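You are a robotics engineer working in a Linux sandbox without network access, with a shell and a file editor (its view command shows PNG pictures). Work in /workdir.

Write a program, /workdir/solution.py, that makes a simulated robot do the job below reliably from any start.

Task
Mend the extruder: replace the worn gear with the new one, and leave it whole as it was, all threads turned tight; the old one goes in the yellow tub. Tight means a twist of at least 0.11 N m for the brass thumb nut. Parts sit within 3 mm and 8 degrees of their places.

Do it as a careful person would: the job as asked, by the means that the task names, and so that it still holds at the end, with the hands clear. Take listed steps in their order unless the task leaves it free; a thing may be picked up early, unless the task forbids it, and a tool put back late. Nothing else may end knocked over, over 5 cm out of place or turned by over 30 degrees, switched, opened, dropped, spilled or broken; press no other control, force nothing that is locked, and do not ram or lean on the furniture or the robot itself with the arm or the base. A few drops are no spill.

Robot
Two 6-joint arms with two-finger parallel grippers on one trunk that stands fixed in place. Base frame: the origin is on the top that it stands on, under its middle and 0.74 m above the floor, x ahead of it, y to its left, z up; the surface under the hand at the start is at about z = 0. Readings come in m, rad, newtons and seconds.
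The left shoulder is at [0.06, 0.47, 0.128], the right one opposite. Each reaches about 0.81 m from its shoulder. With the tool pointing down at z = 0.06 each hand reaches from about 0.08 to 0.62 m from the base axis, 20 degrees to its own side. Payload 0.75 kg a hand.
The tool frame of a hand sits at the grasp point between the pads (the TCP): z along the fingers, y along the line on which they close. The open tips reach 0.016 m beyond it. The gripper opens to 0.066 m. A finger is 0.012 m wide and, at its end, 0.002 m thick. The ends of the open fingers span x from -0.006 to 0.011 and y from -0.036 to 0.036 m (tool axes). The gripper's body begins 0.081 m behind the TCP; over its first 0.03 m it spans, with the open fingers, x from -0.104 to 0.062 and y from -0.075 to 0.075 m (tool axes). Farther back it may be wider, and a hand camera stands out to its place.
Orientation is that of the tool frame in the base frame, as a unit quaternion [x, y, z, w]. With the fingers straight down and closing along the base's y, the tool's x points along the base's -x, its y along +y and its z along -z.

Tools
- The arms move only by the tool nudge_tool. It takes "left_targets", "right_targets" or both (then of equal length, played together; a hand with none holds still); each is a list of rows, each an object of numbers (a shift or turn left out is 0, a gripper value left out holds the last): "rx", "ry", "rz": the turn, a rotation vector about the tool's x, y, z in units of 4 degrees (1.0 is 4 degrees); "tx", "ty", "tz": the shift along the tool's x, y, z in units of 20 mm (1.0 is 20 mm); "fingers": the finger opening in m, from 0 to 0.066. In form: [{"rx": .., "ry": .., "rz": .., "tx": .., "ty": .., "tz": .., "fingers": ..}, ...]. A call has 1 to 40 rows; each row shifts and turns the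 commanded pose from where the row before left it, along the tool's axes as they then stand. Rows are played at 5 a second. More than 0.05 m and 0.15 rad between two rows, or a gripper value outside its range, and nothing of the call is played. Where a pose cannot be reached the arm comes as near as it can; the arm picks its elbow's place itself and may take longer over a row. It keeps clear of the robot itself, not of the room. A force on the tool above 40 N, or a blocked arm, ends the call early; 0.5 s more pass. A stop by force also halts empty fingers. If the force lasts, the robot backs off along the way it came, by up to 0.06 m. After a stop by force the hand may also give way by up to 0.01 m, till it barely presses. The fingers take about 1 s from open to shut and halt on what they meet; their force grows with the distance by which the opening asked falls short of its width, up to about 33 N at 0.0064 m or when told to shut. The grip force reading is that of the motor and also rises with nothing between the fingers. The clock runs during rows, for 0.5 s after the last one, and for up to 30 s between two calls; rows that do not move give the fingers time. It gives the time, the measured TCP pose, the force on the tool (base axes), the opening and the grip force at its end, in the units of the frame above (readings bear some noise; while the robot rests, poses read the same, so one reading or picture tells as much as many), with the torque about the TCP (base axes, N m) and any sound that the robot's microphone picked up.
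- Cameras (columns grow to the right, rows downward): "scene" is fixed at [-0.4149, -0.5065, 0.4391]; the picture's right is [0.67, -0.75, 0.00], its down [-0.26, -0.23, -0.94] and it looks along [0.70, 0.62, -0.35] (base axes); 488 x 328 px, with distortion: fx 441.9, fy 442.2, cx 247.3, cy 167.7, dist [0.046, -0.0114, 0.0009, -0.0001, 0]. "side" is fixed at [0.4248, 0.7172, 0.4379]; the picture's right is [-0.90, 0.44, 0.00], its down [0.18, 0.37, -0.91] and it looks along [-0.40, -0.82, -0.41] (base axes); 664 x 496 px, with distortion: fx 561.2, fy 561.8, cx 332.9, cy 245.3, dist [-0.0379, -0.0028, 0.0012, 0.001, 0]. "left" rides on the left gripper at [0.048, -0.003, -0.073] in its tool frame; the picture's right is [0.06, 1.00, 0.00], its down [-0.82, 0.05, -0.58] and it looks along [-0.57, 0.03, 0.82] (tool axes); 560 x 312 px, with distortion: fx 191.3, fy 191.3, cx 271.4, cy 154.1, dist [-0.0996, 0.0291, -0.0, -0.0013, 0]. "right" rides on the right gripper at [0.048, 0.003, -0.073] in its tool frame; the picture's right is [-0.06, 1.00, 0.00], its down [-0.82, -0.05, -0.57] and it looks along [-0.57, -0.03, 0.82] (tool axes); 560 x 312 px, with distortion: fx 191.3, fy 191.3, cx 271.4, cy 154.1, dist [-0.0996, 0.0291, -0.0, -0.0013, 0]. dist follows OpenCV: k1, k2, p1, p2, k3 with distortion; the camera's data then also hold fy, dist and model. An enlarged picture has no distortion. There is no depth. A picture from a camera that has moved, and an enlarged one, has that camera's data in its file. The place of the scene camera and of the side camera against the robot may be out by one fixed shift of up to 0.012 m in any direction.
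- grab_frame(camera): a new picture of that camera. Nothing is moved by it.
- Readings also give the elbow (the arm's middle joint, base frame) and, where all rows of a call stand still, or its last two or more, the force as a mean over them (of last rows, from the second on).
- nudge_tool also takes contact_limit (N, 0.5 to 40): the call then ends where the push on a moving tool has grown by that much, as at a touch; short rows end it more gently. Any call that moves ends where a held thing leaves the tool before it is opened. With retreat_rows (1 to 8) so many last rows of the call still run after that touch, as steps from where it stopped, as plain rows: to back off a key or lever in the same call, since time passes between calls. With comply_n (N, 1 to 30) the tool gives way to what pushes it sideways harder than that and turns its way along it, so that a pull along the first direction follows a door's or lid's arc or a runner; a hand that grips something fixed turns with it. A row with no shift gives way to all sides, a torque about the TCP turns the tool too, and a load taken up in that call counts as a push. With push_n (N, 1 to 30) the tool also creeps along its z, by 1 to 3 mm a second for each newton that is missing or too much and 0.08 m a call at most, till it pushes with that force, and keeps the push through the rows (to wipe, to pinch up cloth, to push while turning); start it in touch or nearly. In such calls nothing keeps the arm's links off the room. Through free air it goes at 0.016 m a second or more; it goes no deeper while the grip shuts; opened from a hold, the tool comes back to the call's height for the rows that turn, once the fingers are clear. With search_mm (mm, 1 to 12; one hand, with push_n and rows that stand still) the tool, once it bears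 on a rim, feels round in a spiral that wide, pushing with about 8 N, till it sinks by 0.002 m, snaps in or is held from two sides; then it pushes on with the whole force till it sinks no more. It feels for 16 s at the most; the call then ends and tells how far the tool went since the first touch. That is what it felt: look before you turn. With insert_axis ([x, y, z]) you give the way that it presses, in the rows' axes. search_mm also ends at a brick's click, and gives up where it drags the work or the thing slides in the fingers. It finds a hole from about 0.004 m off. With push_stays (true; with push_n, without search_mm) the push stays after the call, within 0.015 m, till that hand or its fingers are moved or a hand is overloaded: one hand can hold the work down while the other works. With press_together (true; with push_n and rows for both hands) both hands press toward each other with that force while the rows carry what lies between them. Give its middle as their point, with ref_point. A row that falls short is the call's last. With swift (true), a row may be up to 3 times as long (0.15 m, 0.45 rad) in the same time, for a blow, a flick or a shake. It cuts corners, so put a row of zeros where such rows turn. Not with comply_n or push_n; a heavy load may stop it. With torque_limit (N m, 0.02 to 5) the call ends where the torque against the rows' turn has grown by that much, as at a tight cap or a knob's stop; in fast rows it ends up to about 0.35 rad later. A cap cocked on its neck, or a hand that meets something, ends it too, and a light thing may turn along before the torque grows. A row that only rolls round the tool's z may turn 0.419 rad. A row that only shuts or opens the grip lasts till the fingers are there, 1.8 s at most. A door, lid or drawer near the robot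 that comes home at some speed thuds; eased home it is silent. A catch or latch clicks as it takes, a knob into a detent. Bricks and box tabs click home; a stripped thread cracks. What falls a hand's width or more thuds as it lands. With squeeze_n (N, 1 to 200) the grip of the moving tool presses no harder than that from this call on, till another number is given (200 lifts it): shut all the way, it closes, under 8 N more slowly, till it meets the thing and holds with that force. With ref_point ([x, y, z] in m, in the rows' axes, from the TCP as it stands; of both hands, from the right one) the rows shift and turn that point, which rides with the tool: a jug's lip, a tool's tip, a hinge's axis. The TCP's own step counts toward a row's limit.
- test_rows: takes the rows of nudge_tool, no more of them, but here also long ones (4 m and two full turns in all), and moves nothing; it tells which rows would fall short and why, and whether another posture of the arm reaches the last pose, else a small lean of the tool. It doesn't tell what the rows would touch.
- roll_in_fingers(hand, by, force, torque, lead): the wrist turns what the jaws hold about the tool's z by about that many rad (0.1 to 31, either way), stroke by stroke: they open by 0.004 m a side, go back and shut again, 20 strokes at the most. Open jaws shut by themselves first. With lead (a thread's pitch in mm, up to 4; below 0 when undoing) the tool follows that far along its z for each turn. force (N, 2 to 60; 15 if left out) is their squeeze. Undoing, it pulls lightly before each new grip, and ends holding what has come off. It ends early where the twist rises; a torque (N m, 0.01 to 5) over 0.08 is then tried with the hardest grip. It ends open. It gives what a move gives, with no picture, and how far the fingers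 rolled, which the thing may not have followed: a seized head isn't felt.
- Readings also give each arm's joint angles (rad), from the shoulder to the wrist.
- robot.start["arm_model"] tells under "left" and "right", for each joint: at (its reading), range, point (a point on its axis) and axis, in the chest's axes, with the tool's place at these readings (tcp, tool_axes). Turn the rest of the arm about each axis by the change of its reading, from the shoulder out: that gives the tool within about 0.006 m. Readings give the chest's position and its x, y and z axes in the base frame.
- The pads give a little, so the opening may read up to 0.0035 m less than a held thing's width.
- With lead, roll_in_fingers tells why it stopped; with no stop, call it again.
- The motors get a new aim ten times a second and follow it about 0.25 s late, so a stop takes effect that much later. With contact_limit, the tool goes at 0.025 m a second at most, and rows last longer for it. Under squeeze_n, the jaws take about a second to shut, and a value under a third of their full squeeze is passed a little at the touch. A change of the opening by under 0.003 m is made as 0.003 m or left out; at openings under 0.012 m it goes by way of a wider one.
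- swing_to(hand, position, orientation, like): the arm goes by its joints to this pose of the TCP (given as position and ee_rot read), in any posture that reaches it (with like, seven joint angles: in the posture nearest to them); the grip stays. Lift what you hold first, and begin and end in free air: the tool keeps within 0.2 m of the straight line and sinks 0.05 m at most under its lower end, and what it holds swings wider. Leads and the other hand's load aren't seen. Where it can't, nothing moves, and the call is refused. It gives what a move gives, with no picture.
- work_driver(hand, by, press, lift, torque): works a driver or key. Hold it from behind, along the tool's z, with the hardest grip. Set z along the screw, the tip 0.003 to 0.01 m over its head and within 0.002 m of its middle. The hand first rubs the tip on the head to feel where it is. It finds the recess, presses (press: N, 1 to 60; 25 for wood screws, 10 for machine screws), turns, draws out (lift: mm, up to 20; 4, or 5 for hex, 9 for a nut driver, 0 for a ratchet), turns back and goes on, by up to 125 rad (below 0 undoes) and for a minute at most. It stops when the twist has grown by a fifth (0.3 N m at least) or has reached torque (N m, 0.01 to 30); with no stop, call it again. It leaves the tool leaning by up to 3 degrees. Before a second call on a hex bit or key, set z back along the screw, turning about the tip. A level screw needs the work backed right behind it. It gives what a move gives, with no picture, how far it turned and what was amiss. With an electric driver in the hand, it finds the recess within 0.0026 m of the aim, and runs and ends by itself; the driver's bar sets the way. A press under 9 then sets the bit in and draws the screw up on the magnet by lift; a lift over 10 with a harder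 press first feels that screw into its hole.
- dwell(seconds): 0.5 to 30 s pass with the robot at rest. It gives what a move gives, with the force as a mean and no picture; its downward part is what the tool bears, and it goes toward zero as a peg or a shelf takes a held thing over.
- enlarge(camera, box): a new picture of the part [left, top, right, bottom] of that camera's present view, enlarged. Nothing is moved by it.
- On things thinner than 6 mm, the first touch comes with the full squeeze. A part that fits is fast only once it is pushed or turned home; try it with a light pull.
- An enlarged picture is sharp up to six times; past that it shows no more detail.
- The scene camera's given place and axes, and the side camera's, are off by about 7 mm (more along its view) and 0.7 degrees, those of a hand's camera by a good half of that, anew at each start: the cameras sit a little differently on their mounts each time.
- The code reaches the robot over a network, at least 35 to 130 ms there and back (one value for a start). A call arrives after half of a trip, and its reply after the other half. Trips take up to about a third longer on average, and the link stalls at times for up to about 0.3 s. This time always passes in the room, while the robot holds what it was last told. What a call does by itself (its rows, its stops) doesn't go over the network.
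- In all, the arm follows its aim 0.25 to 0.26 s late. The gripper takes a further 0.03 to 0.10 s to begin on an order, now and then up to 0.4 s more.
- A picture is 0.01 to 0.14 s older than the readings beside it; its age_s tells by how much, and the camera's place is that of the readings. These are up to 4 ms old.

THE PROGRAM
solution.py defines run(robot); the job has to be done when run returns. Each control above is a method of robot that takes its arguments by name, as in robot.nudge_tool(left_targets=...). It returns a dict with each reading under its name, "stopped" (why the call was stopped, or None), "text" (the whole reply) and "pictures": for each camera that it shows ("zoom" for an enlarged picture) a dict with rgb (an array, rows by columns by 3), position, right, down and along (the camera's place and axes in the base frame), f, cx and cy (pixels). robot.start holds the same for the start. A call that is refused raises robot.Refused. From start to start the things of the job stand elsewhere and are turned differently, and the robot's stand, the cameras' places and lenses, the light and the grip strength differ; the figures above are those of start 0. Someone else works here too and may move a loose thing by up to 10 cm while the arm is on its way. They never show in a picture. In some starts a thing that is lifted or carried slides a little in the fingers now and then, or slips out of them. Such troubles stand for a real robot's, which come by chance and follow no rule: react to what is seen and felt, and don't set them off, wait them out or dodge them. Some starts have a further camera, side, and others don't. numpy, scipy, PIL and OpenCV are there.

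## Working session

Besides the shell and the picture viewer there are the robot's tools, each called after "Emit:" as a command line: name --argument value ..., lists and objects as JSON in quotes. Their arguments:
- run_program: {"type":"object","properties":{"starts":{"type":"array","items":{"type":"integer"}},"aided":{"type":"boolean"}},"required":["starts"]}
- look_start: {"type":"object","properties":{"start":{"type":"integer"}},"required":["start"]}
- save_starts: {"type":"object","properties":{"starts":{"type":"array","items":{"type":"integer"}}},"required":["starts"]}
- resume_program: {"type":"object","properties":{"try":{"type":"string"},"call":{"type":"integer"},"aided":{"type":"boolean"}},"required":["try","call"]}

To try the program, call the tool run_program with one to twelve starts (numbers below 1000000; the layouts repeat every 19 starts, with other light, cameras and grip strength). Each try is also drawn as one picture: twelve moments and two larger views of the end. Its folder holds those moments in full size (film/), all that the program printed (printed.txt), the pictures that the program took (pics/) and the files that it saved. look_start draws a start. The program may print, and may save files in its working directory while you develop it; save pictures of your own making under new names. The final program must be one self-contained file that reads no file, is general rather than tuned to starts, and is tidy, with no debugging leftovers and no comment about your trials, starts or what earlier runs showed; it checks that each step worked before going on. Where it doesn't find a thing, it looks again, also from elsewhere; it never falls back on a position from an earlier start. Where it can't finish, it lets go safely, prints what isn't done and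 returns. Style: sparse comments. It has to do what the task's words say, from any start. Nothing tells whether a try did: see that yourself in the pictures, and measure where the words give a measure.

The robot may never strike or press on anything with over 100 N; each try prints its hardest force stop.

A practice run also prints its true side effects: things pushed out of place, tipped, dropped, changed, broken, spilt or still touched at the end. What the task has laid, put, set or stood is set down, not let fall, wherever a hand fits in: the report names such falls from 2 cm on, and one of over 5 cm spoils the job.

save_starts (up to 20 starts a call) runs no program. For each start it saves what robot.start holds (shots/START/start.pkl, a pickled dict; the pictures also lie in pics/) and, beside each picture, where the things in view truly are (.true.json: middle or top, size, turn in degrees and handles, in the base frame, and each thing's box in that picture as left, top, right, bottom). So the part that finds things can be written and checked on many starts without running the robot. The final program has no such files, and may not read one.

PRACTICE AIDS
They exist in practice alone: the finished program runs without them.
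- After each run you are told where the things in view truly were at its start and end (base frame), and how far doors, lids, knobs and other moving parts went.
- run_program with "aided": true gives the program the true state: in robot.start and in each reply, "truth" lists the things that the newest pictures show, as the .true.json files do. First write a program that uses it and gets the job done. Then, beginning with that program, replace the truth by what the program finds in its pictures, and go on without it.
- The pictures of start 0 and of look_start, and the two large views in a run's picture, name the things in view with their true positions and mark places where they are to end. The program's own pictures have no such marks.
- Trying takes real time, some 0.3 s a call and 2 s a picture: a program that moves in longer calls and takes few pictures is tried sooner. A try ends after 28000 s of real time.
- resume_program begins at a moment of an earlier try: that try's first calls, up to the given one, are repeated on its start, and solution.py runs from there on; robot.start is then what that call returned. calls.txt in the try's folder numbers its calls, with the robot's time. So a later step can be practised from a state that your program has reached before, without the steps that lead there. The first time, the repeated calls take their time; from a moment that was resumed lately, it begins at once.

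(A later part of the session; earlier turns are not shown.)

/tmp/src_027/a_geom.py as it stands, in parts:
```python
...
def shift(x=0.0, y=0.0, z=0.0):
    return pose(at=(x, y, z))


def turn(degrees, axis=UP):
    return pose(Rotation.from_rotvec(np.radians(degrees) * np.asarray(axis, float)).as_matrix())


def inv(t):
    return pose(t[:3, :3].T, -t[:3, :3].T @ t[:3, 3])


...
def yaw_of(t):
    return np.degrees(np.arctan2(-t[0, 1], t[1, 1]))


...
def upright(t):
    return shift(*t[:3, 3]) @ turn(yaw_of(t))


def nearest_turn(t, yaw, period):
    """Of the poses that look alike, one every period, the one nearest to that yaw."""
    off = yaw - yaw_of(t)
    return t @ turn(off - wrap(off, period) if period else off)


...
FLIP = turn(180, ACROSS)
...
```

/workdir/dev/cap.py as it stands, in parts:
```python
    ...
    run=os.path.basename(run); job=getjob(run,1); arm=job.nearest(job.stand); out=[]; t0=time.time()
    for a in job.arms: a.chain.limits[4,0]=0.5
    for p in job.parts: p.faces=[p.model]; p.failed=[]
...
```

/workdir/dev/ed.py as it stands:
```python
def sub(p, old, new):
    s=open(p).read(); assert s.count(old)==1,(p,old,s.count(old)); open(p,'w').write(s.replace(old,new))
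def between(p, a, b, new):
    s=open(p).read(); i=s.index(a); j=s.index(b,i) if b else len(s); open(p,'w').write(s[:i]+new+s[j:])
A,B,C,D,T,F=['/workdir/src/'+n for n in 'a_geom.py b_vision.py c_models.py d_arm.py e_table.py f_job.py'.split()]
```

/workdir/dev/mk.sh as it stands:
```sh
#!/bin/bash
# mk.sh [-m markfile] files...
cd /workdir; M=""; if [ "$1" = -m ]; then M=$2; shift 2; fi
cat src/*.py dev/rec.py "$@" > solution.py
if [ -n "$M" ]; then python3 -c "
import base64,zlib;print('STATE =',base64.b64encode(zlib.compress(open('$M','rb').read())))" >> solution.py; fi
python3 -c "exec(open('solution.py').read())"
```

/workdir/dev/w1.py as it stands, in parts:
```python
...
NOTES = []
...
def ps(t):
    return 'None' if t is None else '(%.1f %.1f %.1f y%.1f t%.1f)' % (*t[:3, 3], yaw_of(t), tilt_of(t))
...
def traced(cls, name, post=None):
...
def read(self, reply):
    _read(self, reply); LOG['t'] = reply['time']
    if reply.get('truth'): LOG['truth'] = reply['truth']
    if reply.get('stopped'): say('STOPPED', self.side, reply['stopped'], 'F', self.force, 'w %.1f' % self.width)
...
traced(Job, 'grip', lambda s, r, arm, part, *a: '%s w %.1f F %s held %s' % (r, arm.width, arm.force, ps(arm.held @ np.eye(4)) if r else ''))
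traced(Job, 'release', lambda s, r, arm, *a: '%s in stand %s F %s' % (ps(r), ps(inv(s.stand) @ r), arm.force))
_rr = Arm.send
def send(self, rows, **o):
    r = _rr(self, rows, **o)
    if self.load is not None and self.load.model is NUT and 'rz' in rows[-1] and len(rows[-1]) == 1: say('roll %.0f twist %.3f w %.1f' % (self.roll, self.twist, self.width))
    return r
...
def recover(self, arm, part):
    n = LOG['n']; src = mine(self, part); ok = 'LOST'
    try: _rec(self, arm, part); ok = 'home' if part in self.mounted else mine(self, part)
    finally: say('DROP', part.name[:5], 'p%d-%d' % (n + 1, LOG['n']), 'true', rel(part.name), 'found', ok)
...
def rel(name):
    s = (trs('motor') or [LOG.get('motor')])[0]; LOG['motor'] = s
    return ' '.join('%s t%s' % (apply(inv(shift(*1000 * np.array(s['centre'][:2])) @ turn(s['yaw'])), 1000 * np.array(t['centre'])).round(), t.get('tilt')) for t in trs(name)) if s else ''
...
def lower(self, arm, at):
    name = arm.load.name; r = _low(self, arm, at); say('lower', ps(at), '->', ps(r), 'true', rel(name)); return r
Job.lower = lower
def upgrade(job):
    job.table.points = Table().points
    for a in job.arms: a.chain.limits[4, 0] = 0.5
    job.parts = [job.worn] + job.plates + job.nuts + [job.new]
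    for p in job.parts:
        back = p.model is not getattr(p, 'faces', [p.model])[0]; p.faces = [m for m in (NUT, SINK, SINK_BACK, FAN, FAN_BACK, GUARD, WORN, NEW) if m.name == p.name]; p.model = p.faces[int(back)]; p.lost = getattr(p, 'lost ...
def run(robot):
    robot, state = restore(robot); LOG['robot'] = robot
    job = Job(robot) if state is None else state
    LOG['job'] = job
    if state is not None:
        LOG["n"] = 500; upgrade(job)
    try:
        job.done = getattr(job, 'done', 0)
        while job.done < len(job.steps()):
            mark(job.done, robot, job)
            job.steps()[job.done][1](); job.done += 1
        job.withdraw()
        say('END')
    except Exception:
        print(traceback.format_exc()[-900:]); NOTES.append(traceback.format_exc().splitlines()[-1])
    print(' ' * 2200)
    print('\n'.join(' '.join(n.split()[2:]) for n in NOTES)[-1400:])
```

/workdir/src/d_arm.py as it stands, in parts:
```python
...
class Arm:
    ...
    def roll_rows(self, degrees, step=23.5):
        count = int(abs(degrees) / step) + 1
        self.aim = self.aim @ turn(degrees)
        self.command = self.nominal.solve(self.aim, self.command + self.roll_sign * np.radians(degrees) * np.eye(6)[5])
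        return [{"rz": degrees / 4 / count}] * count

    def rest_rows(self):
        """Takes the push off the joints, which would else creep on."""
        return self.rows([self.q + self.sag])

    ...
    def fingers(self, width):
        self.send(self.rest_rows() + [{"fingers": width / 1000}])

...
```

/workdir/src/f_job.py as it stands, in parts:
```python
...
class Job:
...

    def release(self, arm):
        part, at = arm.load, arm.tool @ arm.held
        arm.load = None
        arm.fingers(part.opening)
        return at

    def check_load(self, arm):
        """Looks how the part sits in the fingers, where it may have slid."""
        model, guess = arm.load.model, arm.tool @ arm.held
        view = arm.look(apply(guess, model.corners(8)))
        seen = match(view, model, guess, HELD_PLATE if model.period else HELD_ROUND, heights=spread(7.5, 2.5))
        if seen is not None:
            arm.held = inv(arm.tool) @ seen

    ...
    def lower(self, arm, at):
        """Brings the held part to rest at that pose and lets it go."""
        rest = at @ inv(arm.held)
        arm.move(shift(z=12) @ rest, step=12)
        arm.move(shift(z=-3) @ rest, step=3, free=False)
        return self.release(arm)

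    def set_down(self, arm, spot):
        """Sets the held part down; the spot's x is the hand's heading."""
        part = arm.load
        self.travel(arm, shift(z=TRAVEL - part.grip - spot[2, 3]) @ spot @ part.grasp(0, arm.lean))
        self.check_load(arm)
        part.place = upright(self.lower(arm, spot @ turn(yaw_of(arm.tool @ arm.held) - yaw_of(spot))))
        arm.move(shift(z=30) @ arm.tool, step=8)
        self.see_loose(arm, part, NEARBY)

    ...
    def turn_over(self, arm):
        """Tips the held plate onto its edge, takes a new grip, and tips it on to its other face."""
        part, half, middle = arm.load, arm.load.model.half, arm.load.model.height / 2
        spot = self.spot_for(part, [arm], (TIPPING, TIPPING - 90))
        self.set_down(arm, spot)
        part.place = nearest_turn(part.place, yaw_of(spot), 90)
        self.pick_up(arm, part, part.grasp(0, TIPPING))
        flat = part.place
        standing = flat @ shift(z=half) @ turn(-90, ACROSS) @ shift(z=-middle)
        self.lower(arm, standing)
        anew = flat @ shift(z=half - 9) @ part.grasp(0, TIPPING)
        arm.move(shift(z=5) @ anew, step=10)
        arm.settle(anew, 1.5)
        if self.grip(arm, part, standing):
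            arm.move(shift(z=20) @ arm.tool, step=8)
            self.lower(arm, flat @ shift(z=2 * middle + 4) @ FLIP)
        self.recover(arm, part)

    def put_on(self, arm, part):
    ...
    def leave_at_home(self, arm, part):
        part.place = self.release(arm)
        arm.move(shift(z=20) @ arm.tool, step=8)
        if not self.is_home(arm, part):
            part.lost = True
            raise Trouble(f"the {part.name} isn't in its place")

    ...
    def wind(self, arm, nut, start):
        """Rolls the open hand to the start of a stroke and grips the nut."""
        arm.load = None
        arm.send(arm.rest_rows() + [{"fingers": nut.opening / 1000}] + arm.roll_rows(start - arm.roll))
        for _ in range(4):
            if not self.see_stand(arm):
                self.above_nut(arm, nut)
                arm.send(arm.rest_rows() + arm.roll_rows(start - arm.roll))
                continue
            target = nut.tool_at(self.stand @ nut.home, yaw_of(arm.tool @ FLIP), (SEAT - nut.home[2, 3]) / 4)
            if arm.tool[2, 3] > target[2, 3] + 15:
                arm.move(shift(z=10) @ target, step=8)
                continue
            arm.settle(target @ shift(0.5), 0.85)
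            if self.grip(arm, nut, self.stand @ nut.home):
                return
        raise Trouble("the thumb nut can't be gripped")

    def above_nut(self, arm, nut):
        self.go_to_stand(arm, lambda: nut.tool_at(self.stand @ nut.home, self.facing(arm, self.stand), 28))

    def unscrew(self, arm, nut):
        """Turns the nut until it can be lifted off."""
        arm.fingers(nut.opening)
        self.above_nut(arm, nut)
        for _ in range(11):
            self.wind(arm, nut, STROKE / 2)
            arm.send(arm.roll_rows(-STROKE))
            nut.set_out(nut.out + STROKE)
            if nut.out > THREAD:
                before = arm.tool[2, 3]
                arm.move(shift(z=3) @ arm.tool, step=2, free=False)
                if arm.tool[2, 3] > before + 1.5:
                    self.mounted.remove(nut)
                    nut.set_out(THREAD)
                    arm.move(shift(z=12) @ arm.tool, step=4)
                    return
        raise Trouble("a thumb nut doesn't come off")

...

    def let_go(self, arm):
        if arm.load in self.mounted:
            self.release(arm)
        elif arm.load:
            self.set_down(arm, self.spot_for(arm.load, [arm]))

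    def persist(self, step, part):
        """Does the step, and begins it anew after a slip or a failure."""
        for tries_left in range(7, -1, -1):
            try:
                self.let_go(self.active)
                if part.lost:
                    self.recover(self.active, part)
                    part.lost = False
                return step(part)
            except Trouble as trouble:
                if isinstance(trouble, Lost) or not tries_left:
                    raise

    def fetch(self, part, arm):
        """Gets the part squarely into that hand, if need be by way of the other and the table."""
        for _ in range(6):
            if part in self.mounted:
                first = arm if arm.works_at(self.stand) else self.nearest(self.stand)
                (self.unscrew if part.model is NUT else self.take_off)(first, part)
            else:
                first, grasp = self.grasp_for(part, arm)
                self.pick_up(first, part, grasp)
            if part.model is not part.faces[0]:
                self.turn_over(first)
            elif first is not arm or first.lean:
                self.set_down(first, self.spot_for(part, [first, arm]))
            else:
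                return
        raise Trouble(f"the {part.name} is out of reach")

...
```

```bash
cd /workdir && python3 - <<'EOF'
exec(open('/workdir/dev/ed.py').read())
between(F,"    def release(self, arm):","    def check_load(",'''    def release(self, arm):
        part, at = arm.load, upright(arm.tool @ arm.held)
        arm.fingers(part.opening)
        arm.load, part.place = None, at

''')
sub(F,"        return self.release(arm)\n","        self.release(arm)\n")
sub(F,"        part.place = upright(self.lower(arm, spot @ turn(yaw_of(arm.tool @ arm.held) - yaw_of(spot))))\n","        self.lower(arm, nearest_turn(spot, yaw_of(arm.tool @ arm.held), 0))\n")
sub(F,"        part.place = self.release(arm)\n","        self.release(arm)\n")
sub(F,'''        flat = part.place
        standing''','''        flat, part.lost = part.place, True
        standing''')
sub(F,'''            self.lower(arm, flat @ shift(z=2 * middle + 4) @ FLIP)
        self.recover(arm, part)
''','''            self.lower(arm, flat @ shift(z=2 * middle + 4) @ FLIP)
''')
sub(F,'''                self.let_go(self.active)
                if part.lost:
                    self.recover(self.active, part)
                    part.lost = False
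                return step(part)
''','''                self.let_go(self.active)
                self.locate(part)
                return step(part)
''')
sub(F,'''                self.turn_over(first)
''','''                self.turn_over(first)
                self.locate(part)
''')
sub(F,'''    def let_go(self, arm):''','''    def locate(self, part):
        if part.lost:
            self.recover(self.active, part)
            part.lost = False

    def let_go(self, arm):''')
sub(F,'''        arm.load = None
        arm.send(arm.rest_rows() + [{"fingers": nut.opening / 1000}] + arm.roll_rows(start - arm.roll))
''','''        arm.send(arm.rest_rows() + [{"fingers": nut.opening / 1000}] + arm.roll_rows(start - arm.roll))
        arm.load = None
''')
sub(F,'''    def above_nut(self, arm, nut):
''','''    def above_nut(self, arm, nut):
        arm.fingers(nut.opening)
''')
sub(F,'''        arm.fingers(nut.opening)
        self.above_nut(arm, nut)
        for _ in range(11):''','''        self.above_nut(arm, nut)
        for _ in range(11):''')
s=open('dev/w1.py').read()
s=s.replace("traced(Job, 'release', lambda s, r, arm, *a: '%s in stand %s F %s' % (ps(r), ps(inv(s.stand) @ r), arm.force))","traced(Job, 'release', lambda s, r, arm, *a: 'in stand %s F %s' % (ps(inv(s.stand) @ arm.tool @ arm.held), arm.force))")
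s=s.replace("'->', ps(r), 'true', rel(name)","'->', ps(arm.tool @ arm.held), 'true', rel(name)")
s=s.replace("a.chain.limits[4, 0] = 0.5","a.chain.limits[4, 0] = 0.25")
s=s.replace("print(' ' * 2200)","print(' ' * 900)")
s=s.replace("    print('\\n'.join(' '.join(n.split()[2:]) for n in NOTES)[-1400:])","    print('\\n'.join(' '.join(n.split()[2:]) for n in NOTES)[-1400:].rjust(1400))")
open('dev/w1.py','w').write(s)
EOF
sed -i 's/limits\[4,0\]=0.5/limits[4,0]=0.25/' dev/cap.py; tail -4 dev/w1.py; python3 dev/cap.py 2>&1 | tail -22
```

```text
    except Exception:
        print(traceback.format_exc()[-900:]); NOTES.append(traceback.format_exc().splitlines()[-1])
    print(' ' * 900)
    print('\n'.join(' '.join(n.split()[2:]) for n in NOTES)[-1400:].rjust(1400))
74 r 101/12/29/30 113/15/38/0 145/11/14/-90 154/12/14/-90 165/8/14/30 | -15/0 0/0 0/0 0/0 0/0 l-6/0 Tl159/-60 Tr292/-30 3 4s
73 l 118/13/40/0 117/15/17/-30 120/12/28/-60 160/14/45/0 97/4/33/30 | 0/0 30/0 0/0 0/0 0/0 l5/0 Tl228/90 Tr280/-30 5 4s
72 l 100/12/8/0 116/12/28/0 119/12/21/0 112/13/24/-60 148/9/43/0 | 0/0 0/0 0/0 0/0 0/0 l1/0 Tl220/90 Tr227/-30 6 5s
71 l 104/12/68/30 106/10/29/0 128/12/13/0 136/12/10/0 110/8/28/60 | 0/0 0/0 0/0 0/0 0/0 l2/0 Tl297/90 Tr181/-60 6 5s
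70 l 97/12/30/30 111/12/51/0 117/12/13/-30 140/18/68/0 123/9/43/-59 | 0/0 0/0 0/0 0/0 0/0 l-4/0 Tl333/30 Tr219/60 5 4s
69 r 109/12/62/0 109/11/28/-30 116/12/10/0 116/14/19/30 126/13/54/0 | 0/0 30/0 0/0 0/0 0/0 l1/0 Tl207/60 Tr147/60 3 4s
68 r 113/12/48/0 120/11/48/0 130/11/18/0 113/11/52/-30 125/11/13/-90 | 0/0 0/0 0/0 0/0 0/0 l1/0 Tl158/60 Tr193/-30 3 5s
67 l 103/9/28/0 108/12/93/0 107/10/13/30 115/13/19/30 115/13/68/-30 | 0/0 0/0 0/0 0/0 0/0 l6/0 Tl149/-60 Tr181/-60 6 5s
65 r 109/16/13/0 137/12/38/0 124/13/17/60 170/20/18/-30 85/1/14/30 | 0/0 0/0 0/0 0/0 0/0 l6/0 Tl237/90 Tr327/-30 2 4s
63 l 118/11/18/0 123/11/8/0 171/14/18/-90 171/10/14/90 100/3/14/90 | 0/0 15/0 0/0 0/0 0/0 l-2/0 Tl251/30 Tr237/-30 6 4s
60 r 105/9/96/0 112/12/117/30 129/9/33/0 128/9/62/30 158/11/124/0 | 0/0 0/0 0/0 0/0 0/0 l0/0 Tl213/60 Tr187/60 4 4s
66 l 110/10/34/-30 148/15/13/90 201/11/25/60 291/15/13/30 314/16/13/30 | 0/0 -90/0 0/0 0/0 0/0 l-6/0 Tl354/30 Tr386/-60 3 3s
64 l 117/12/13/0 107/11/78/0 118/10/8/0 108/7/80/30 125/8/8/0 | 0/0 0/0 0/0 0/0 0/0 l-7/0 Tl294/90 Tr243/-30 6 5s
62 r 101/11/23/30 114/10/17/-30 137/12/36/0 163/14/17/0 109/3/38/30 | -15/0 45/0 0/0 0/0 0/0 l0/0 Tl298/-60 Tr212/-30 4 4s
61 r 118/15/24/0 121/9/24/0 126/12/13/30 150/11/43/0 104/7/13/90 | 0/0 0/0 0/0 0/0 0/0 l6/0 Tl149/-60 Tr342/-30 3 5s
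59 r 99/11/23/30 110/14/69/0 120/17/18/0 127/9/10/-60 159/10/10/0 | 0/0 0/0 0/0 0/0 0/0 l3/0 Tl362/-60 Tr170/90 3 5s
58 r 100/10/125/0 100/12/53/-30 118/9/143/0 129/10/110/0 117/9/21/-60 | 0/0 0/0 0/0 0/0 0/0 l2/0 Tl178/60 Tr159/60 5 6s
57 r 110/10/8/0 118/9/21/-90 172/9/18/-60 104/5/18/90 242/10/10/30 | 0/0 104/0 0/0 0/0 0/0 l-3/0 Tl153/30 Tr295/-60 2 4s
56 l 113/13/48/0 113/11/18/0 124/11/28/-30 128/9/29/60 175/9/40/-30 | 0/0 0/0 0/0 0/0 0/0 l-6/0 Tl301/-90 Tr390/-30 5 4s
```

```bash
cd /workdir && dev/mk.sh dev/w1.py dev/drop2.py
```

```text
(no output)
```

Emit:
run_program --starts '[5,8,9,11,14,15,16,17]' --aided true

```text
start 5: the program ran to its end; ended at 1749 s after 605 calls; force stops 0; side effects: none; picture: runs/029_start5/film.png
truly, at the start (base frame, m): extruder motor middle [0.25, -0.054, 0.053], turned -102.0 degrees; idler lever middle [0.239, -0.067, 0.06], turned -102.0 degrees; aluminium spacer middle [0.238, -0.035, 0.06], turned -102.0 degrees; heat sink middle [0.25, -0.054, 0.076], turned -102.0 degrees; cooling fan middle [0.25, -0.054, 0.087], turned -102.0 degrees; fan guard middle [0.25, -0.054, 0.095], turned -102.0 degrees; new gear middle [0.128, 0.19, 0.012], turned -123.0 degrees; brass thumb nut middle [0.238, -0.035, 0.104], turned -102.0 degrees; brass thumb nut middle [0.262, -0.072, 0.104], turned -102.0 degrees; worn gear middle [0.25, -0.054, 0.06], turned -102.0 degrees; yellow tub top [0.225, -0.266, 0.004], turned -111.0 degrees; extruder leaflet middle [0.43, 0.005, 0.133], turned -90.0 degrees; yellow tub middle [0.225, -0.266, 0.015], turned -111.0 degrees; spare part dish middle [0.128, 0.19, 0.006], turned -123.0 degrees; teal t-shirt middle [0.307, -0.552, 0.048], its own corners (two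 of the hem, then the upper outer ends) [[0.213, -0.561, 0.007], [0.317, -0.534, 0.006], [0.226, -0.682, 0.016], [0.238, -0.493, 0.005]], the middle of its top edge [0.417, -0.585, 0.009], 12% lying open; wash basket middle [0.315, -0.575, 0.043], turned -90.0 degrees
truly, at the end (base frame, m): extruder motor middle [0.251, -0.055, 0.053], turned -103.0 degrees; idler lever middle [0.239, -0.069, 0.06], turned -104.0 degrees; aluminium spacer middle [0.239, -0.036, 0.06], turned -104.0 degrees; heat sink middle [0.141, -0.081, 0.027], turned -41.0 degrees; cooling fan middle [0.21, -0.146, 0.005], turned -84.0 degrees; fan guard middle [0.134, -0.069, 0.003], turned -130.0 degrees; new gear middle [0.128, 0.19, 0.012], turned -123.0 degrees; brass thumb nut middle [0.166, 0.005, 0.007], turned -81.0 degrees; brass thumb nut middle [0.149, -0.13, 0.007], turned -106.0 degrees; worn gear middle [0.251, -0.055, 0.06], turned -103.0 degrees; yellow tub top [0.225, -0.266, 0.004], turned -111.0 degrees; yellow tub middle [0.225, -0.266, 0.015], turned -111.0 degrees; teal t-shirt middle [0.307, -0.552, 0.048], its own corners (two of the hem, then the upper outer ends) [[0.213, -0.561, 0.007], [0.317, -0.534, 0.006], [0.226, -0.682, 0.016], [0.238, -0.493, 0.005]], the middle of its top edge [0.417, -0.585, 0.009], 12% lying open; spare part dish middle [0.128, 0.19, 0.006], turned -123.0 degrees; wash basket middle [0.315, -0.575, 0.043], turned -90.0 degrees; extruder leaflet middle [0.43, 0.005, 0.133], turned -90.0 degrees
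, line 1496, in g
    r = f(self, *a, **k)
  File "solution.py", line 1336, in recover
    raise Lost(f"the {part.name} is nowhere to be seen")
<run_path>.Lost: the heat sink is nowhere to be seen

                                                                                                                                                                                                                                                                                                                                                                                                                                                                                                                                                                                                                                                                                                                                                                                                                                                                                                                                    
                                                                                                                                                                                                                                                                                                                                                                                                                                                                                                                                                                                                                                            TROUBLE inj 42
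DROP guard p47-57 true [-7. 72. 13.] t31 found [-10. 74. 9.] t25
TROUBLE the guard can't be picked up
DROP guard p59-60 true [-7. 72. 13.] t31 found [-15. 75. 4.] t23
TROUBLE the guard can't be picked up
DROP guard p63-64 true [-5. 73. 13.] t30 found [-9. 73. 4.] t23
TROUBLE the guard can't be picked up
DROP guard p67-68 true [-5. 73. 13.] t30 found [-9. 73. 3.] t21
TROUBLE the guard can't be picked up
DROP guard p70-71 true [-5. 73. 13.] t30 found [-8. 74. 2.] t21
TROUBLE inj 22
DROP fan p84-94 true [-119. 6. 5.] t180 found [-122. 6. 7.] t0 BACK
DROP fan p103-104 true [-293. -60. 5.] t0 found [-294. -58. 7.] t1
TROUBLE inj 8
TROUBLE the heat sink is nowhere to be seen
DROP heat p117-255 true [ 50. -101. 27.] t94 found LOST
heat sink is nowhere to be seen

start 8: the program ran to its end; ended at 636 s after 424 calls; force stops 0; side effects: ex sink is still touched; picture: runs/029_start8/film.png
truly, at the start (base frame, m): extruder motor middle [0.142, -0.092, 0.053], turned -136.0 degrees; idler lever middle [0.125, -0.097, 0.06], turned -136.0 degrees; aluminium spacer middle [0.142, -0.07, 0.06], turned -136.0 degrees; heat sink middle [0.142, -0.092, 0.076], turned -136.0 degrees; cooling fan middle [0.142, -0.092, 0.087], turned -136.0 degrees; fan guard middle [0.142, -0.092, 0.095], turned -136.0 degrees; new gear middle [0.123, 0.233, 0.012], turned -98.0 degrees; brass thumb nut middle [0.142, -0.07, 0.104], turned -136.0 degrees; brass thumb nut middle [0.141, -0.114, 0.104], turned -136.0 degrees; yellow tub top [0.14, -0.29, 0.004], turned -68.0 degrees; teal t-shirt middle [0.307, -0.602, 0.048], its own corners (two of the hem, then the upper outer ends) [[0.213, -0.611, 0.007], [0.318, -0.583, 0.006], [0.227, -0.732, 0.016], [0.238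, -0.543, 0.005]], the middle of its top edge [0.418, -0.635, 0.009], 12% lying open; wash basket middle [0.315, -0.625, 0.043], turned -90.0 degrees; yellow tub middle [0.14, -0.29, 0.015], turned -68.0 degrees; extruder leaflet middle [0.391, -0.142, 0.133], turned -100.0 degrees; spare part dish middle [0.123, 0.233, 0.006], turned -98.0 degrees
truly, at the end (base frame, m): extruder motor middle [0.142, -0.092, 0.053], turned -136.0 degrees; idler lever middle [0.125, -0.097, 0.06], turned -136.0 degrees; aluminium spacer middle [0.142, -0.07, 0.06], turned -136.0 degrees; heat sink middle [0.188, -0.163, 0.037], turned -84.0 degrees; cooling fan middle [0.113, 0.076, 0.005], turned 174.0 degrees; fan guard middle [0.201, 0.029, 0.003], turned -76.0 degrees; new gear middle [0.123, 0.233, 0.012], turned -98.0 degrees; brass thumb nut middle [0.219, -0.015, 0.007], turned -158.0 degrees; brass thumb nut middle [0.085, -0.195, 0.007], turned -85.0 degrees; worn gear middle [0.142, -0.092, 0.06], turned -136.0 degrees; yellow tub top [0.161, -0.301, 0.004], turned -61.0 degrees; yellow tub middle [0.161, -0.301, 0.015], turned -61.0 degrees; extruder leaflet middle [0.391, -0.142, 0.133], turned -100.0 degrees; spare part dish middle [0.123, 0.233, 0.006], turned -98.0 degrees
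", line 1496, in g
    r = f(self, *a, **k)
  File "solution.py", line 1079, in spot_for
    raise Trouble(f"no free place for the {part.name}")
<run_path>.Trouble: no free place for the heat sink

                                                                                                                                                                                                                                                                                                                                                                                                                                                                                                                                                                                                                                                                                                                                                                                                                                                                                                                                    
                                                                                                                                                                                                                                                                                                                                                                                                                                                                                                                                                                                                                                                                                                                                                                                TROUBLE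 inj 52
DROP guard p47-48 true [24. 58. 12.] t25 found [24. 59. 12.] t24
TROUBLE the guard can't be picked up
DROP guard p51-58 true [24. 58. 12.] t25 found [25. 60. 10.] t24
TROUBLE inj 64
DROP fan p66-67 true [-36. 92. 5.] t0 found [-36. 93. 5.] t0
TROUBLE inj 73
DROP heat p75-76 true [96. 63. 6.] t180 found [97. 64. 8.] t1 BACK
TROUBLE no free place for the heat sink
TROUBLE no free place for the heat sink
TROUBLE no free place for the heat sink
TROUBLE no free place for the heat sink
TROUBLE no free place for the heat sink
TROUBLE no free place for the heat sink
TROUBLE no free place for the heat sink
free place for the heat sink

start 9: the program ran to its end; ended at 1133 s after 730 calls; force stops 3, the hardest at 42 N; side effects: none; picture: runs/029_start9/film.png
truly, at the start (base frame, m): extruder motor middle [0.195, 0.066, 0.053], turned -123.0 degrees; idler lever middle [0.18, 0.057, 0.06], turned -123.0 degrees; aluminium spacer middle [0.19, 0.087, 0.06], turned -123.0 degrees; heat sink middle [0.195, 0.066, 0.076], turned -123.0 degrees; cooling fan middle [0.195, 0.066, 0.087], turned -123.0 degrees; fan guard middle [0.195, 0.066, 0.095], turned -123.0 degrees; new gear middle [0.188, 0.273, 0.012], turned -79.0 degrees; brass thumb nut middle [0.19, 0.087, 0.104], turned -123.0 degrees; brass thumb nut middle [0.2, 0.044, 0.104], turned -123.0 degrees; worn gear middle [0.195, 0.066, 0.06], turned -123.0 degrees; extruder leaflet middle [0.392, 0.04, 0.133], turned -89.0 degrees; spare part dish middle [0.188, 0.273, 0.006], turned -79.0 degrees; yellow tub middle [0.178, -0.26, 0.015], turned -103.0 degrees
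truly, at the end (base frame, m): extruder motor middle [0.195, 0.065, 0.053], turned -123.0 degrees; idler lever middle [0.182, 0.058, 0.06], turned -130.0 degrees; aluminium spacer middle [0.191, 0.087, 0.06], turned -123.0 degrees; heat sink middle [0.195, 0.065, 0.076], turned 57.0 degrees; cooling fan middle [0.195, 0.065, 0.087], turned -122.0 degrees; fan guard middle [0.195, 0.065, 0.095], turned 57.0 degrees; new gear middle [0.188, 0.273, 0.012], turned -79.0 degrees; brass thumb nut middle [0.145, 0.168, 0.007], turned -179.0 degrees; brass thumb nut middle [0.113, 0.154, 0.007], turned -63.0 degrees; worn gear middle [0.195, 0.065, 0.06], turned -123.0 degrees; yellow tub top [0.178, -0.26, 0.004], turned -103.0 degrees; yellow tub middle [0.178, -0.26, 0.015], turned -103.0 degrees; teal t-shirt middle [0.307, -0.552, 0.048], its own corners (two of the hem, then the upper outer ends) [[0.213, -0.561, 0.007], [0.317, -0.534, 0.006], [0.226, -0.682, 0.016], [0.238, -0.493, 0.005]], the middle of its top edge [0.417, -0.585, 0.009], 12% lying open; spare part dish middle [0.188, 0.273, 0.006], turned -79.0 degrees; wash basket middle [0.315, -0.575, 0.043], turned -90.0 degrees; extruder leaflet middle [0.392, 0.04, 0.133], turned -89.0 degrees
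.1 y57.8 t0.2) d [-0.15  0.27 -1.01  0.19  0.16 -0.07]
1127 c727   p188 guard ok sh 0.99 n 161 (196.7 64.7 91.9 y57.7 t0.3) d [-0.02 -0.22  0.03  0.03  0.2  -0.06]
1127 c727   -> True
1133 c730 END
                                                                                                                                                                                                                                                                                                                                                                                                                                                                                                                                                                                                                                                                                                                                                                                                                                                                                                                                    
                                                                                                                                                                                                                                                                                                                                                                                                                                                                                                             TROUBLE inj 54
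DROP guard p47-48 true [ 35. -60. 11.] t23 found [ 36. -59. 13.] t22
TROUBLE inj low
DROP fan p61-63 true [ 13. -20. 85.] t5 found [ 13. -20. 86.] t4
TROUBLE inj 36
DROP heat p76-86 true [ -11. -101. 15.] t21 found [-11. -99. 17.] t21
TROUBLE inj 56
DROP heat p105-106 true [ -7. -86. 8.] t175 found [ -8. -85. 12.] t5 BACK
DROP heat p115-116 true [-340. -46. 6.] t0 found [-344. -44. 8.] t0
TROUBLE inj low
DROP fan p130-132 true [ -2. 2. 107.] t19 found [ -3. 2. 107.] t18
TROUBLE inj 19
DROP guard p151-161 true [ 94. -71. 3.] t180 found [ 97. -70. 0.] t5
TROUBLE the left hand has met something
DROP guard p164-165 true [ 94. -71. 3.] t180 found [ 95. -71. -1.] t3
TROUBLE the left hand has met something
DROP guard p168-169 true [ 94. -71. 3.] t180 found [ 96. -71. -1.] t3
TROUBLE the left hand has met something
DROP guard p172-173 true [ 93. -72. 3.] t180 found [ 95. -71. -1.] t3
END

start 11: the program ran to its end; ended at 1483 s after 844 calls; force stops 0; side effects: none; picture: runs/029_start11/film.png
truly, at the start (base frame, m): extruder motor middle [0.165, -0.022, 0.053], turned -130.0 degrees; idler lever middle [0.15, -0.029, 0.06], turned -130.0 degrees; aluminium spacer middle [0.163, 0.0, 0.06], turned -130.0 degrees; heat sink middle [0.165, -0.022, 0.076], turned -130.0 degrees; cooling fan middle [0.165, -0.022, 0.087], turned -130.0 degrees; fan guard middle [0.165, -0.022, 0.095], turned -130.0 degrees; new gear middle [0.298, 0.299, 0.012], turned -64.0 degrees; brass thumb nut middle [0.163, 0.0, 0.104], turned -130.0 degrees; brass thumb nut middle [0.167, -0.043, 0.104], turned -130.0 degrees; worn gear middle [0.165, -0.022, 0.06], turned -130.0 degrees; yellow tub top [0.287, -0.234, 0.004], turned -106.0 degrees; extruder leaflet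 middle [0.498, -0.073, 0.133], turned -90.0 degrees; yellow tub middle [0.287, -0.234, 0.015], turned -106.0 degrees; spare part dish middle [0.298, 0.299, 0.006], turned -64.0 degrees
truly, at the end (base frame, m): extruder motor middle [0.164, -0.022, 0.053], turned -129.0 degrees; idler lever middle [0.15, -0.028, 0.06], turned -133.0 degrees; aluminium spacer middle [0.162, 0.0, 0.06], turned -129.0 degrees; heat sink middle [0.165, -0.021, 0.076], turned 51.0 degrees; cooling fan middle [0.165, -0.022, 0.087], turned -39.0 degrees; fan guard middle [0.164, -0.022, 0.095], turned -129.0 degrees; new gear middle [0.298, 0.299, 0.012], turned -64.0 degrees; brass thumb nut middle [0.266, 0.029, 0.007], turned 173.0 degrees; brass thumb nut middle [0.266, -0.046, 0.007], turned 173.0 degrees; worn gear middle [0.164, -0.022, 0.06], turned -129.0 degrees; yellow tub top [0.287, -0.234, 0.004], turned -106.0 degrees; spare part dish middle [0.298, 0.299, 0.006], turned -64.0 degrees; yellow tub middle [0.287, -0.234, 0.015], turned -106.0 degrees; teal t-shirt middle [0.407, -0.552, 0.048], its own corners (two of the hem, then the upper outer ends) [[0.313, -0.56, 0.007], [0.418, -0.533, 0.006], [0.327, -0.681, 0.016], [0.338, -0.493, 0.005]], the middle of its top edge [0.518, -0.585, 0.009], 12% lying open; wash basket middle [0.415, -0.575, 0.043], turned -90.0 degrees
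2 y52.2 t0.3) d [-0.45 -0.04 -1.11 -0.19 -0.38  0.08]
1475 c840   p291 guard ok sh 0.99 n 161 (163.0 -23.0 91.2 y52.4 t0.2) d [-0.03  0.17 -0.54  0.31  0.03  0.18]
1475 c840   -> True
1483 c844 END
                                                                                                                                                                                                                                                                                                                                                                                                                                                                                                                                                                                                                                                                                                                                                                                                                                                                                                                                    
                                                                                                                                                                                                                                                                                                                                                                                                                                                                                                                                                                                                                                                                                                                                                                                               TROUBLE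 inj low
DROP guard p48-50 true [-12. 11. 95.] t0 found [-12. 11. 95.] t1
TROUBLE the guard can't be picked up
DROP guard p58-59 true [ 64. 101. 3.] t0 found [ 68. 101. 3.] t1
TROUBLE inj 13
DROP fan p67-178 true [ -50. -242. 5.] t0 found [ -48. -242. 6.] t1
TROUBLE no free place for the fan
TROUBLE inj 71
DROP heat p206-209 true [80. 15. 17.] t3 found [79. 14. 19.] t3
TROUBLE inj low
DROP heat p218-233 true [ -4. -62. 14.] t21 found [ -2. -63. 13.] t21
TROUBLE inj low
DROP fan p252-254 true [-11. 12. 87.] t0 found [-11. 11. 86.] t0
TROUBLE inj 64
DROP guard p274-281 true [ 50. -35. 15.] t0 found [ 51. -36. 12.] t4
END

start 14: the program ran to its end; ended at 912 s after 617 calls; force stops 0; side effects: none; picture: runs/029_start14/film.png
truly, at the start (base frame, m): extruder motor middle [0.178, 0.064, 0.053], turned -135.0 degrees; idler lever middle [0.162, 0.059, 0.06], turned -135.0 degrees; aluminium spacer middle [0.178, 0.086, 0.06], turned -135.0 degrees; heat sink middle [0.178, 0.064, 0.076], turned -135.0 degrees; cooling fan middle [0.178, 0.064, 0.087], turned -135.0 degrees; fan guard middle [0.178, 0.064, 0.095], turned -135.0 degrees; new gear middle [0.243, 0.247, 0.012], turned -64.0 degrees; brass thumb nut middle [0.178, 0.086, 0.104], turned -135.0 degrees; brass thumb nut middle [0.178, 0.042, 0.104], turned -135.0 degrees; worn gear middle [0.178, 0.064, 0.06], turned -135.0 degrees; yellow tub top [0.228, -0.255, 0.004], turned -116.0 degrees; extruder leaflet middle [0.457, -0.056, 0.133], turned -95.0 degrees; spare part dish middle [0.243, 0.247, 0.006], turned -64.0 degrees; yellow tub middle [0.228, -0.255, 0.015], turned -116.0 degrees
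truly, at the end (base frame, m): extruder motor middle [0.178, 0.064, 0.053], turned -135.0 degrees; idler lever middle [0.162, 0.059, 0.06], turned -135.0 degrees; aluminium spacer middle [0.178, 0.086, 0.06], turned -135.0 degrees; heat sink middle [0.179, 0.064, 0.076], turned 45.0 degrees; cooling fan middle [0.178, 0.065, 0.087], turned -135.0 degrees; fan guard middle [0.178, 0.064, 0.095], turned 45.0 degrees; new gear middle [0.243, 0.247, 0.012], turned -64.0 degrees; brass thumb nut middle [0.162, 0.168, 0.007], turned -125.0 degrees; brass thumb nut middle [0.165, -0.04, 0.007], turned -162.0 degrees; worn gear middle [0.178, 0.064, 0.06], turned -135.0 degrees; yellow tub top [0.228, -0.255, 0.004], turned -116.0 degrees; yellow tub middle [0.228, -0.255, 0.015], turned -116.0 degrees; spare part dish middle [0.243, 0.247, 0.006], turned -64.0 degrees; teal t-shirt middle [0.357, -0.552, 0.048], its own corners (two of the hem, then the upper outer ends) [[0.263, -0.561, 0.007], [0.367, -0.534, 0.006], [0.276, -0.682, 0.016], [0.288, -0.493, 0.005]], the middle of its top edge [0.467, -0.585, 0.009], 12% lying open; wash basket middle [0.365, -0.575, 0.043], turned -90.0 degrees
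.1 y44.5 t0.3) d [ 0.07  0.35 -1.07  0.27 -0.02  0.09]
 906 c614   p149 guard ok sh 0.99 n 161 (173.0 59.4 91.9 y44.2 t0.5) d [-0.03 -0.19 -0.12  0.3   0.19 -0.37]
 906 c614   -> True
 912 c617 END
                                                                                                                                                                                                                                                                                                                                                                                                                                                                                                                                                                                                                                                                                                                                                                                                                                                                                                                                    
                                                                                                                                                                                                                                                                                                                                                                                                                                                                                                                                                                                                                                                                                                                                                                                                                                                                                                                                                      TROUBLE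 inj 50
DROP guard p47-48 true [-91. 42. 9.] t167 found [-88. 46. 7.] t14
TROUBLE inj low
DROP fan p56-58 true [ 0. 0. 87.] t0 found [ 2. -8. 97.] t40
TROUBLE inj 70
DROP heat p71-77 true [ 0. 0. 76.] t0 found [-40. 63. 12.] t19
TROUBLE inj low
DROP heat p91-93 true [ 0. 0. 76.] t0 found [ 3. -1. 107.] t13
TROUBLE inj 56
DROP fan p107-108 true [ 0. 0. 87.] t0 found [-73. -17. 9.] t19
TROUBLE inj low
DROP guard p127-129 true [ 9. 1. 103.] t155 found [ 10. 1. 105.] t24
END

start 15: the program ran to its end; ended at 1713 s after 821 calls; force stops 0; side effects: none; picture: runs/029_start15/film.png
truly, at the start (base frame, m): extruder motor middle [0.208, 0.029, 0.053], turned -141.0 degrees; idler lever middle [0.191, 0.025, 0.06], turned -141.0 degrees; aluminium spacer middle [0.21, 0.05, 0.06], turned -141.0 degrees; heat sink middle [0.208, 0.029, 0.076], turned -141.0 degrees; cooling fan middle [0.208, 0.029, 0.087], turned -141.0 degrees; fan guard middle [0.208, 0.029, 0.095], turned -141.0 degrees; new gear middle [0.228, 0.2, 0.012], turned -85.0 degrees; brass thumb nut middle [0.21, 0.05, 0.104], turned -141.0 degrees; brass thumb nut middle [0.205, 0.007, 0.104], turned -141.0 degrees; worn gear middle [0.208, 0.029, 0.06], turned -141.0 degrees; yellow tub top [0.234, -0.229, 0.004], turned -78.0 degrees; spare part dish middle [0.228, 0.2, 0.006], turned -85.0 degrees; extruder leaflet middle [0.494, -0.062, 0.133], turned -101.0 degrees; yellow tub middle [0.234, -0.229, 0.015], turned -78.0 degrees
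truly, at the end (base frame, m): extruder motor middle [0.208, 0.029, 0.053], turned -141.0 degrees; idler lever middle [0.191, 0.025, 0.06], turned -140.0 degrees; aluminium spacer middle [0.21, 0.05, 0.06], turned -138.0 degrees; heat sink middle [0.208, 0.028, 0.076], turned -141.0 degrees; cooling fan middle [0.208, 0.029, 0.087], turned -141.0 degrees; fan guard middle [0.208, 0.029, 0.095], turned 39.0 degrees; new gear middle [0.228, 0.2, 0.012], turned -85.0 degrees; brass thumb nut middle [0.296, -0.017, 0.007], turned -165.0 degrees; brass thumb nut middle [0.116, 0.09, 0.007], turned -171.0 degrees; worn gear middle [0.207, 0.029, 0.06], turned -141.0 degrees; yellow tub top [0.234, -0.229, 0.004], turned -78.0 degrees; yellow tub middle [0.234, -0.229, 0.015], turned -78.0 degrees; spare part dish middle [0.228, 0.2, 0.006], turned -85.0 degrees; teal t-shirt middle [0.407, -0.552, 0.048], its own corners (two of the hem, then the upper outer ends) [[0.313, -0.561, 0.007], [0.417, -0.534, 0.006], [0.326, -0.682, 0.016], [0.338, -0.493, 0.005]], the middle of its top edge [0.517, -0.585, 0.009], 12% lying open; wash basket middle [0.415, -0.575, 0.043], turned -90.0 degrees
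9   p278 guard ok sh 0.98 n 158 (222.5 29.2 91.9 y39.4 t0.4) d [-0.03 -0.27 -0.1   0.36  0.09 -0.1 ]
1708 c819   -> True
1708 c819 DROP guard p277-278 true [-0. -0. 95.] t0 found home
1713 c821 END
                                                                                                                                                                                                                                                                                                                                                                                                                                                                                                                                                                                                                                                                                                                                                                                                                                                                                                                                    
                                                                                                                                                                                                                                                                                                                                                                                                                                                                                              TROUBLE inj low
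DROP guard p47-49 true [ 11. -10. 95.] t0 found [ 11. -10. 95.] t8
TROUBLE inj 33
DROP fan p57-67 true [-68. 65. 13.] t163 found [-69. 68. 13.] t16 BACK
DROP fan p76-77 true [ -30. -177. 5.] t0 found [ -32. -176. 8.] t0
TROUBLE inj 47
DROP heat p85-93 true [-42. 31. 27.] t29 found [-44. 30. 26.] t28
TROUBLE inj 25
DROP heat p107-197 true [ -91. -138. 14.] t169 found [ -93. -139. 16.] t10 BACK
DROP heat p206-207 true [ -26. -175. 6.] t0 found [ -29. -175. 7.] t1
TROUBLE inj 10
DROP fan p221-231 true [ -3. -103. 12.] t166 found [ -4. -102. 12.] t7 BACK
DROP fan p240-241 true [ -29. -179. 5.] t0 found [ -31. -179. 7.] t0
TROUBLE inj 28
DROP guard p255-265 true [123. -44. 3.] t0 found [122. -42. 6.] t4
TROUBLE the guard has slipped out of the fingers
TROUBLE the left hand has met something
DROP guard p277-276 true [-0. -0. 95.] t0 found LOST
DROP guard p277-278 true [-0. -0. 95.] t0 found home
END

start 16: the program ran to its end; ended at 494 s after 309 calls; force stops 0; side effects: none; picture: runs/029_start16/film.png
truly, at the start (base frame, m): extruder motor middle [0.262, 0.004, 0.053], turned -96.0 degrees; idler lever middle [0.253, -0.01, 0.06], turned -96.0 degrees; aluminium spacer middle [0.248, 0.021, 0.06], turned -96.0 degrees; heat sink middle [0.262, 0.004, 0.076], turned -96.0 degrees; cooling fan middle [0.262, 0.004, 0.087], turned -96.0 degrees; fan guard middle [0.262, 0.004, 0.095], turned -96.0 degrees; new gear middle [0.224, 0.326, 0.012], turned -127.0 degrees; brass thumb nut middle [0.248, 0.021, 0.104], turned -96.0 degrees; brass thumb nut middle [0.275, -0.013, 0.104], turned -96.0 degrees; worn gear middle [0.262, 0.004, 0.06], turned -96.0 degrees; yellow tub top [0.168, -0.173, 0.004], turned -71.0 degrees; extruder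 leaflet middle [0.449, 0.023, 0.133], turned -92.0 degrees; yellow tub middle [0.168, -0.173, 0.015], turned -71.0 degrees; spare part dish middle [0.224, 0.326, 0.006], turned -127.0 degrees; teal t-shirt middle [0.357, -0.502, 0.048], its own corners (two of the hem, then the upper outer ends) [[0.263, -0.511, 0.007], [0.367, -0.484, 0.006], [0.276, -0.632, 0.016], [0.288, -0.443, 0.005]], the middle of its top edge [0.467, -0.535, 0.009], 12% lying open
truly, at the end (base frame, m): extruder motor middle [0.27, 0.003, 0.053], turned -101.0 degrees; idler lever middle [0.26, -0.011, 0.06], turned -101.0 degrees; aluminium spacer middle [0.258, 0.021, 0.06], turned -102.0 degrees; heat sink middle [0.27, 0.002, 0.076], turned -101.0 degrees; cooling fan middle [0.351, 0.05, 0.019], turned 88.0 degrees; fan guard middle [0.214, 0.123, 0.003], turned -96.0 degrees; new gear middle [0.224, 0.326, 0.012], turned -127.0 degrees; brass thumb nut middle [0.17, 0.079, 0.007], turned -122.0 degrees; brass thumb nut middle [0.17, -0.01, 0.007], turned 143.0 degrees; worn gear middle [0.27, 0.003, 0.06], turned -101.0 degrees; yellow tub top [0.168, -0.173, 0.004], turned -71.0 degrees; extruder leaflet middle [0.449, 0.023, 0.133], turned -92.0 degrees; yellow tub middle [0.168, -0.173, 0.015], turned -71.0 degrees; spare part dish middle [0.224, 0.326, 0.006], turned -127.0 degrees
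lution.py", line 1496, in g
    r = f(self, *a, **k)
  File "solution.py", line 1101, in grasp_for
    raise Trouble(f"no hand gets at the {part.name}")
<run_path>.Trouble: no hand gets at the fan

                                                                                                                                                                                                                                                                                                                                                                                                                                                                                                                                                                                                                                                                                                                                                                                                                                                                                                                                    
                                                                                                                                                                                                                                                                                                                                                                                                                                                                                                                                                                                                                                                                                                                                                                                                                                                                         TROUBLE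 inj 51
DROP guard p48-49 true [-55. 10. 15.] t0 found [-53. 12. 15.] t1
TROUBLE inj 17
DROP fan p62-73 true [-55. 84. 19.] t131 found [-52. 86. 17.] t45 BACK
TROUBLE the left hand is held back
DROP fan p76-77 true [-62. 71. 19.] t131 found [-56. 86. 17.] t48 BACK
TROUBLE the right hand is held back
DROP fan p80-81 true [-62. 71. 19.] t131 found [-51. 83. 25.] t49 BACK
TROUBLE no hand gets at the fan
TROUBLE no hand gets at the fan
TROUBLE no hand gets at the fan
TROUBLE no hand gets at the fan
TROUBLE no hand gets at the fan
hand gets at the fan

start 17: the program ran to its end; ended at 1078 s after 649 calls; force stops 0; side effects: none; picture: runs/029_start17/film.png
truly, at the start (base frame, m): extruder motor middle [0.236, -0.04, 0.053], turned -111.0 degrees; idler lever middle [0.223, -0.052, 0.06], turned -111.0 degrees; aluminium spacer middle [0.227, -0.02, 0.06], turned -111.0 degrees; heat sink middle [0.236, -0.04, 0.076], turned -111.0 degrees; cooling fan middle [0.236, -0.04, 0.087], turned -111.0 degrees; fan guard middle [0.236, -0.04, 0.095], turned -111.0 degrees; new gear middle [0.14, 0.269, 0.012], turned -122.0 degrees; brass thumb nut middle [0.227, -0.02, 0.104], turned -111.0 degrees; brass thumb nut middle [0.245, -0.06, 0.104], turned -111.0 degrees; worn gear middle [0.236, -0.04, 0.06], turned -111.0 degrees; extruder leaflet middle [0.42, -0.02, 0.133], turned -91.0 degrees; yellow tub middle [0.175, -0.246, 0.015], turned -65.0 degrees; spare part dish middle [0.14, 0.269, 0.006], turned -122.0 degrees; teal t-shirt middle [0.307, -0.552, 0.048], its own corners (two of the hem, then the upper outer ends) [[0.213, -0.561, 0.007], [0.318, -0.533, 0.006], [0.227, -0.681, 0.016], [0.238, -0.493, 0.005]], the middle of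 its top edge [0.418, -0.585, 0.009], 12% lying open
truly, at the end (base frame, m): extruder motor middle [0.236, -0.042, 0.053], turned -112.0 degrees; idler lever middle [0.224, -0.053, 0.06], turned -114.0 degrees; aluminium spacer middle [0.228, -0.022, 0.06], turned -112.0 degrees; heat sink middle [0.236, -0.042, 0.076], turned -112.0 degrees; cooling fan middle [0.236, -0.042, 0.087], turned 157.0 degrees; fan guard middle [0.236, -0.042, 0.095], turned -112.0 degrees; new gear middle [0.14, 0.269, 0.012], turned -122.0 degrees; brass thumb nut middle [0.16, 0.03, 0.007], turned -94.0 degrees; brass thumb nut middle [0.144, -0.108, 0.007], turned -121.0 degrees; worn gear middle [0.236, -0.042, 0.06], turned -112.0 degrees; yellow tub top [0.175, -0.246, 0.004], turned -65.0 degrees; teal t-shirt middle [0.307, -0.552, 0.048], its own corners (two of the hem, then the upper outer ends) [[0.213, -0.561, 0.007], [0.318, -0.533, 0.006], [0.227, -0.681, 0.016], [0.238, -0.493, 0.005]], the middle of its top edge [0.418, -0.585, 0.009], 12% lying open; spare part dish middle [0.14, 0.269, 0.006], turned -122.0 degrees; yellow tub middle [0.175, -0.246, 0.015], turned -65.0 degrees; wash basket middle [0.315, -0.575, 0.043], turned -90.0 degrees
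0 y67.8 t0.5) d [-0.53 -0.41 -0.99 -0.35  0.19 -0.  ]
1073 c646   p176 guard ok sh 0.95 n 154 (236.5 -37.4 91.6 y67.5 t1.3) d [ 0.37  0.18 -0.45  0.41  0.95 -0.29]
1073 c646   -> True
1078 c649 END
                                                                                                                                                                                                                                                                                                                                                                                                                                                                                                                                                                                                                                                                                                                                                                                                                                                                                                                                    
                                                                                                                                                                                                                                                                                                                                                                                                                                                                                                                                                                                                                                                                                                                                                                                                                                     TROUBLE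 inj low
DROP guard p47-49 true [ 0. 0. 102.] t15 found [-1. -1. 99.] t13
TROUBLE inj 62
DROP fan p57-58 true [57. 16. 17.] t0 found [55. 13. 16.] t2
TROUBLE inj 35
DROP heat p71-85 true [-99. 28. 6.] t180 found [-95. 27. 8.] t1 BACK
DROP heat p94-95 true [219. 187. 6.] t0 found [218. 189. 9.] t0
TROUBLE inj low
DROP heat p104-116 true [ 53. -45. 18.] t0 found [ 50. -46. 20.] t0
TROUBLE inj 20
DROP fan p135-145 true [-80. -19. 12.] t19 found [-82. -20. 11.] t19
TROUBLE no free place for the fan
TROUBLE inj 51
DROP guard p164-165 true [-27. -58. 12.] t20 found [-22. -57. 9.] t15
END
```

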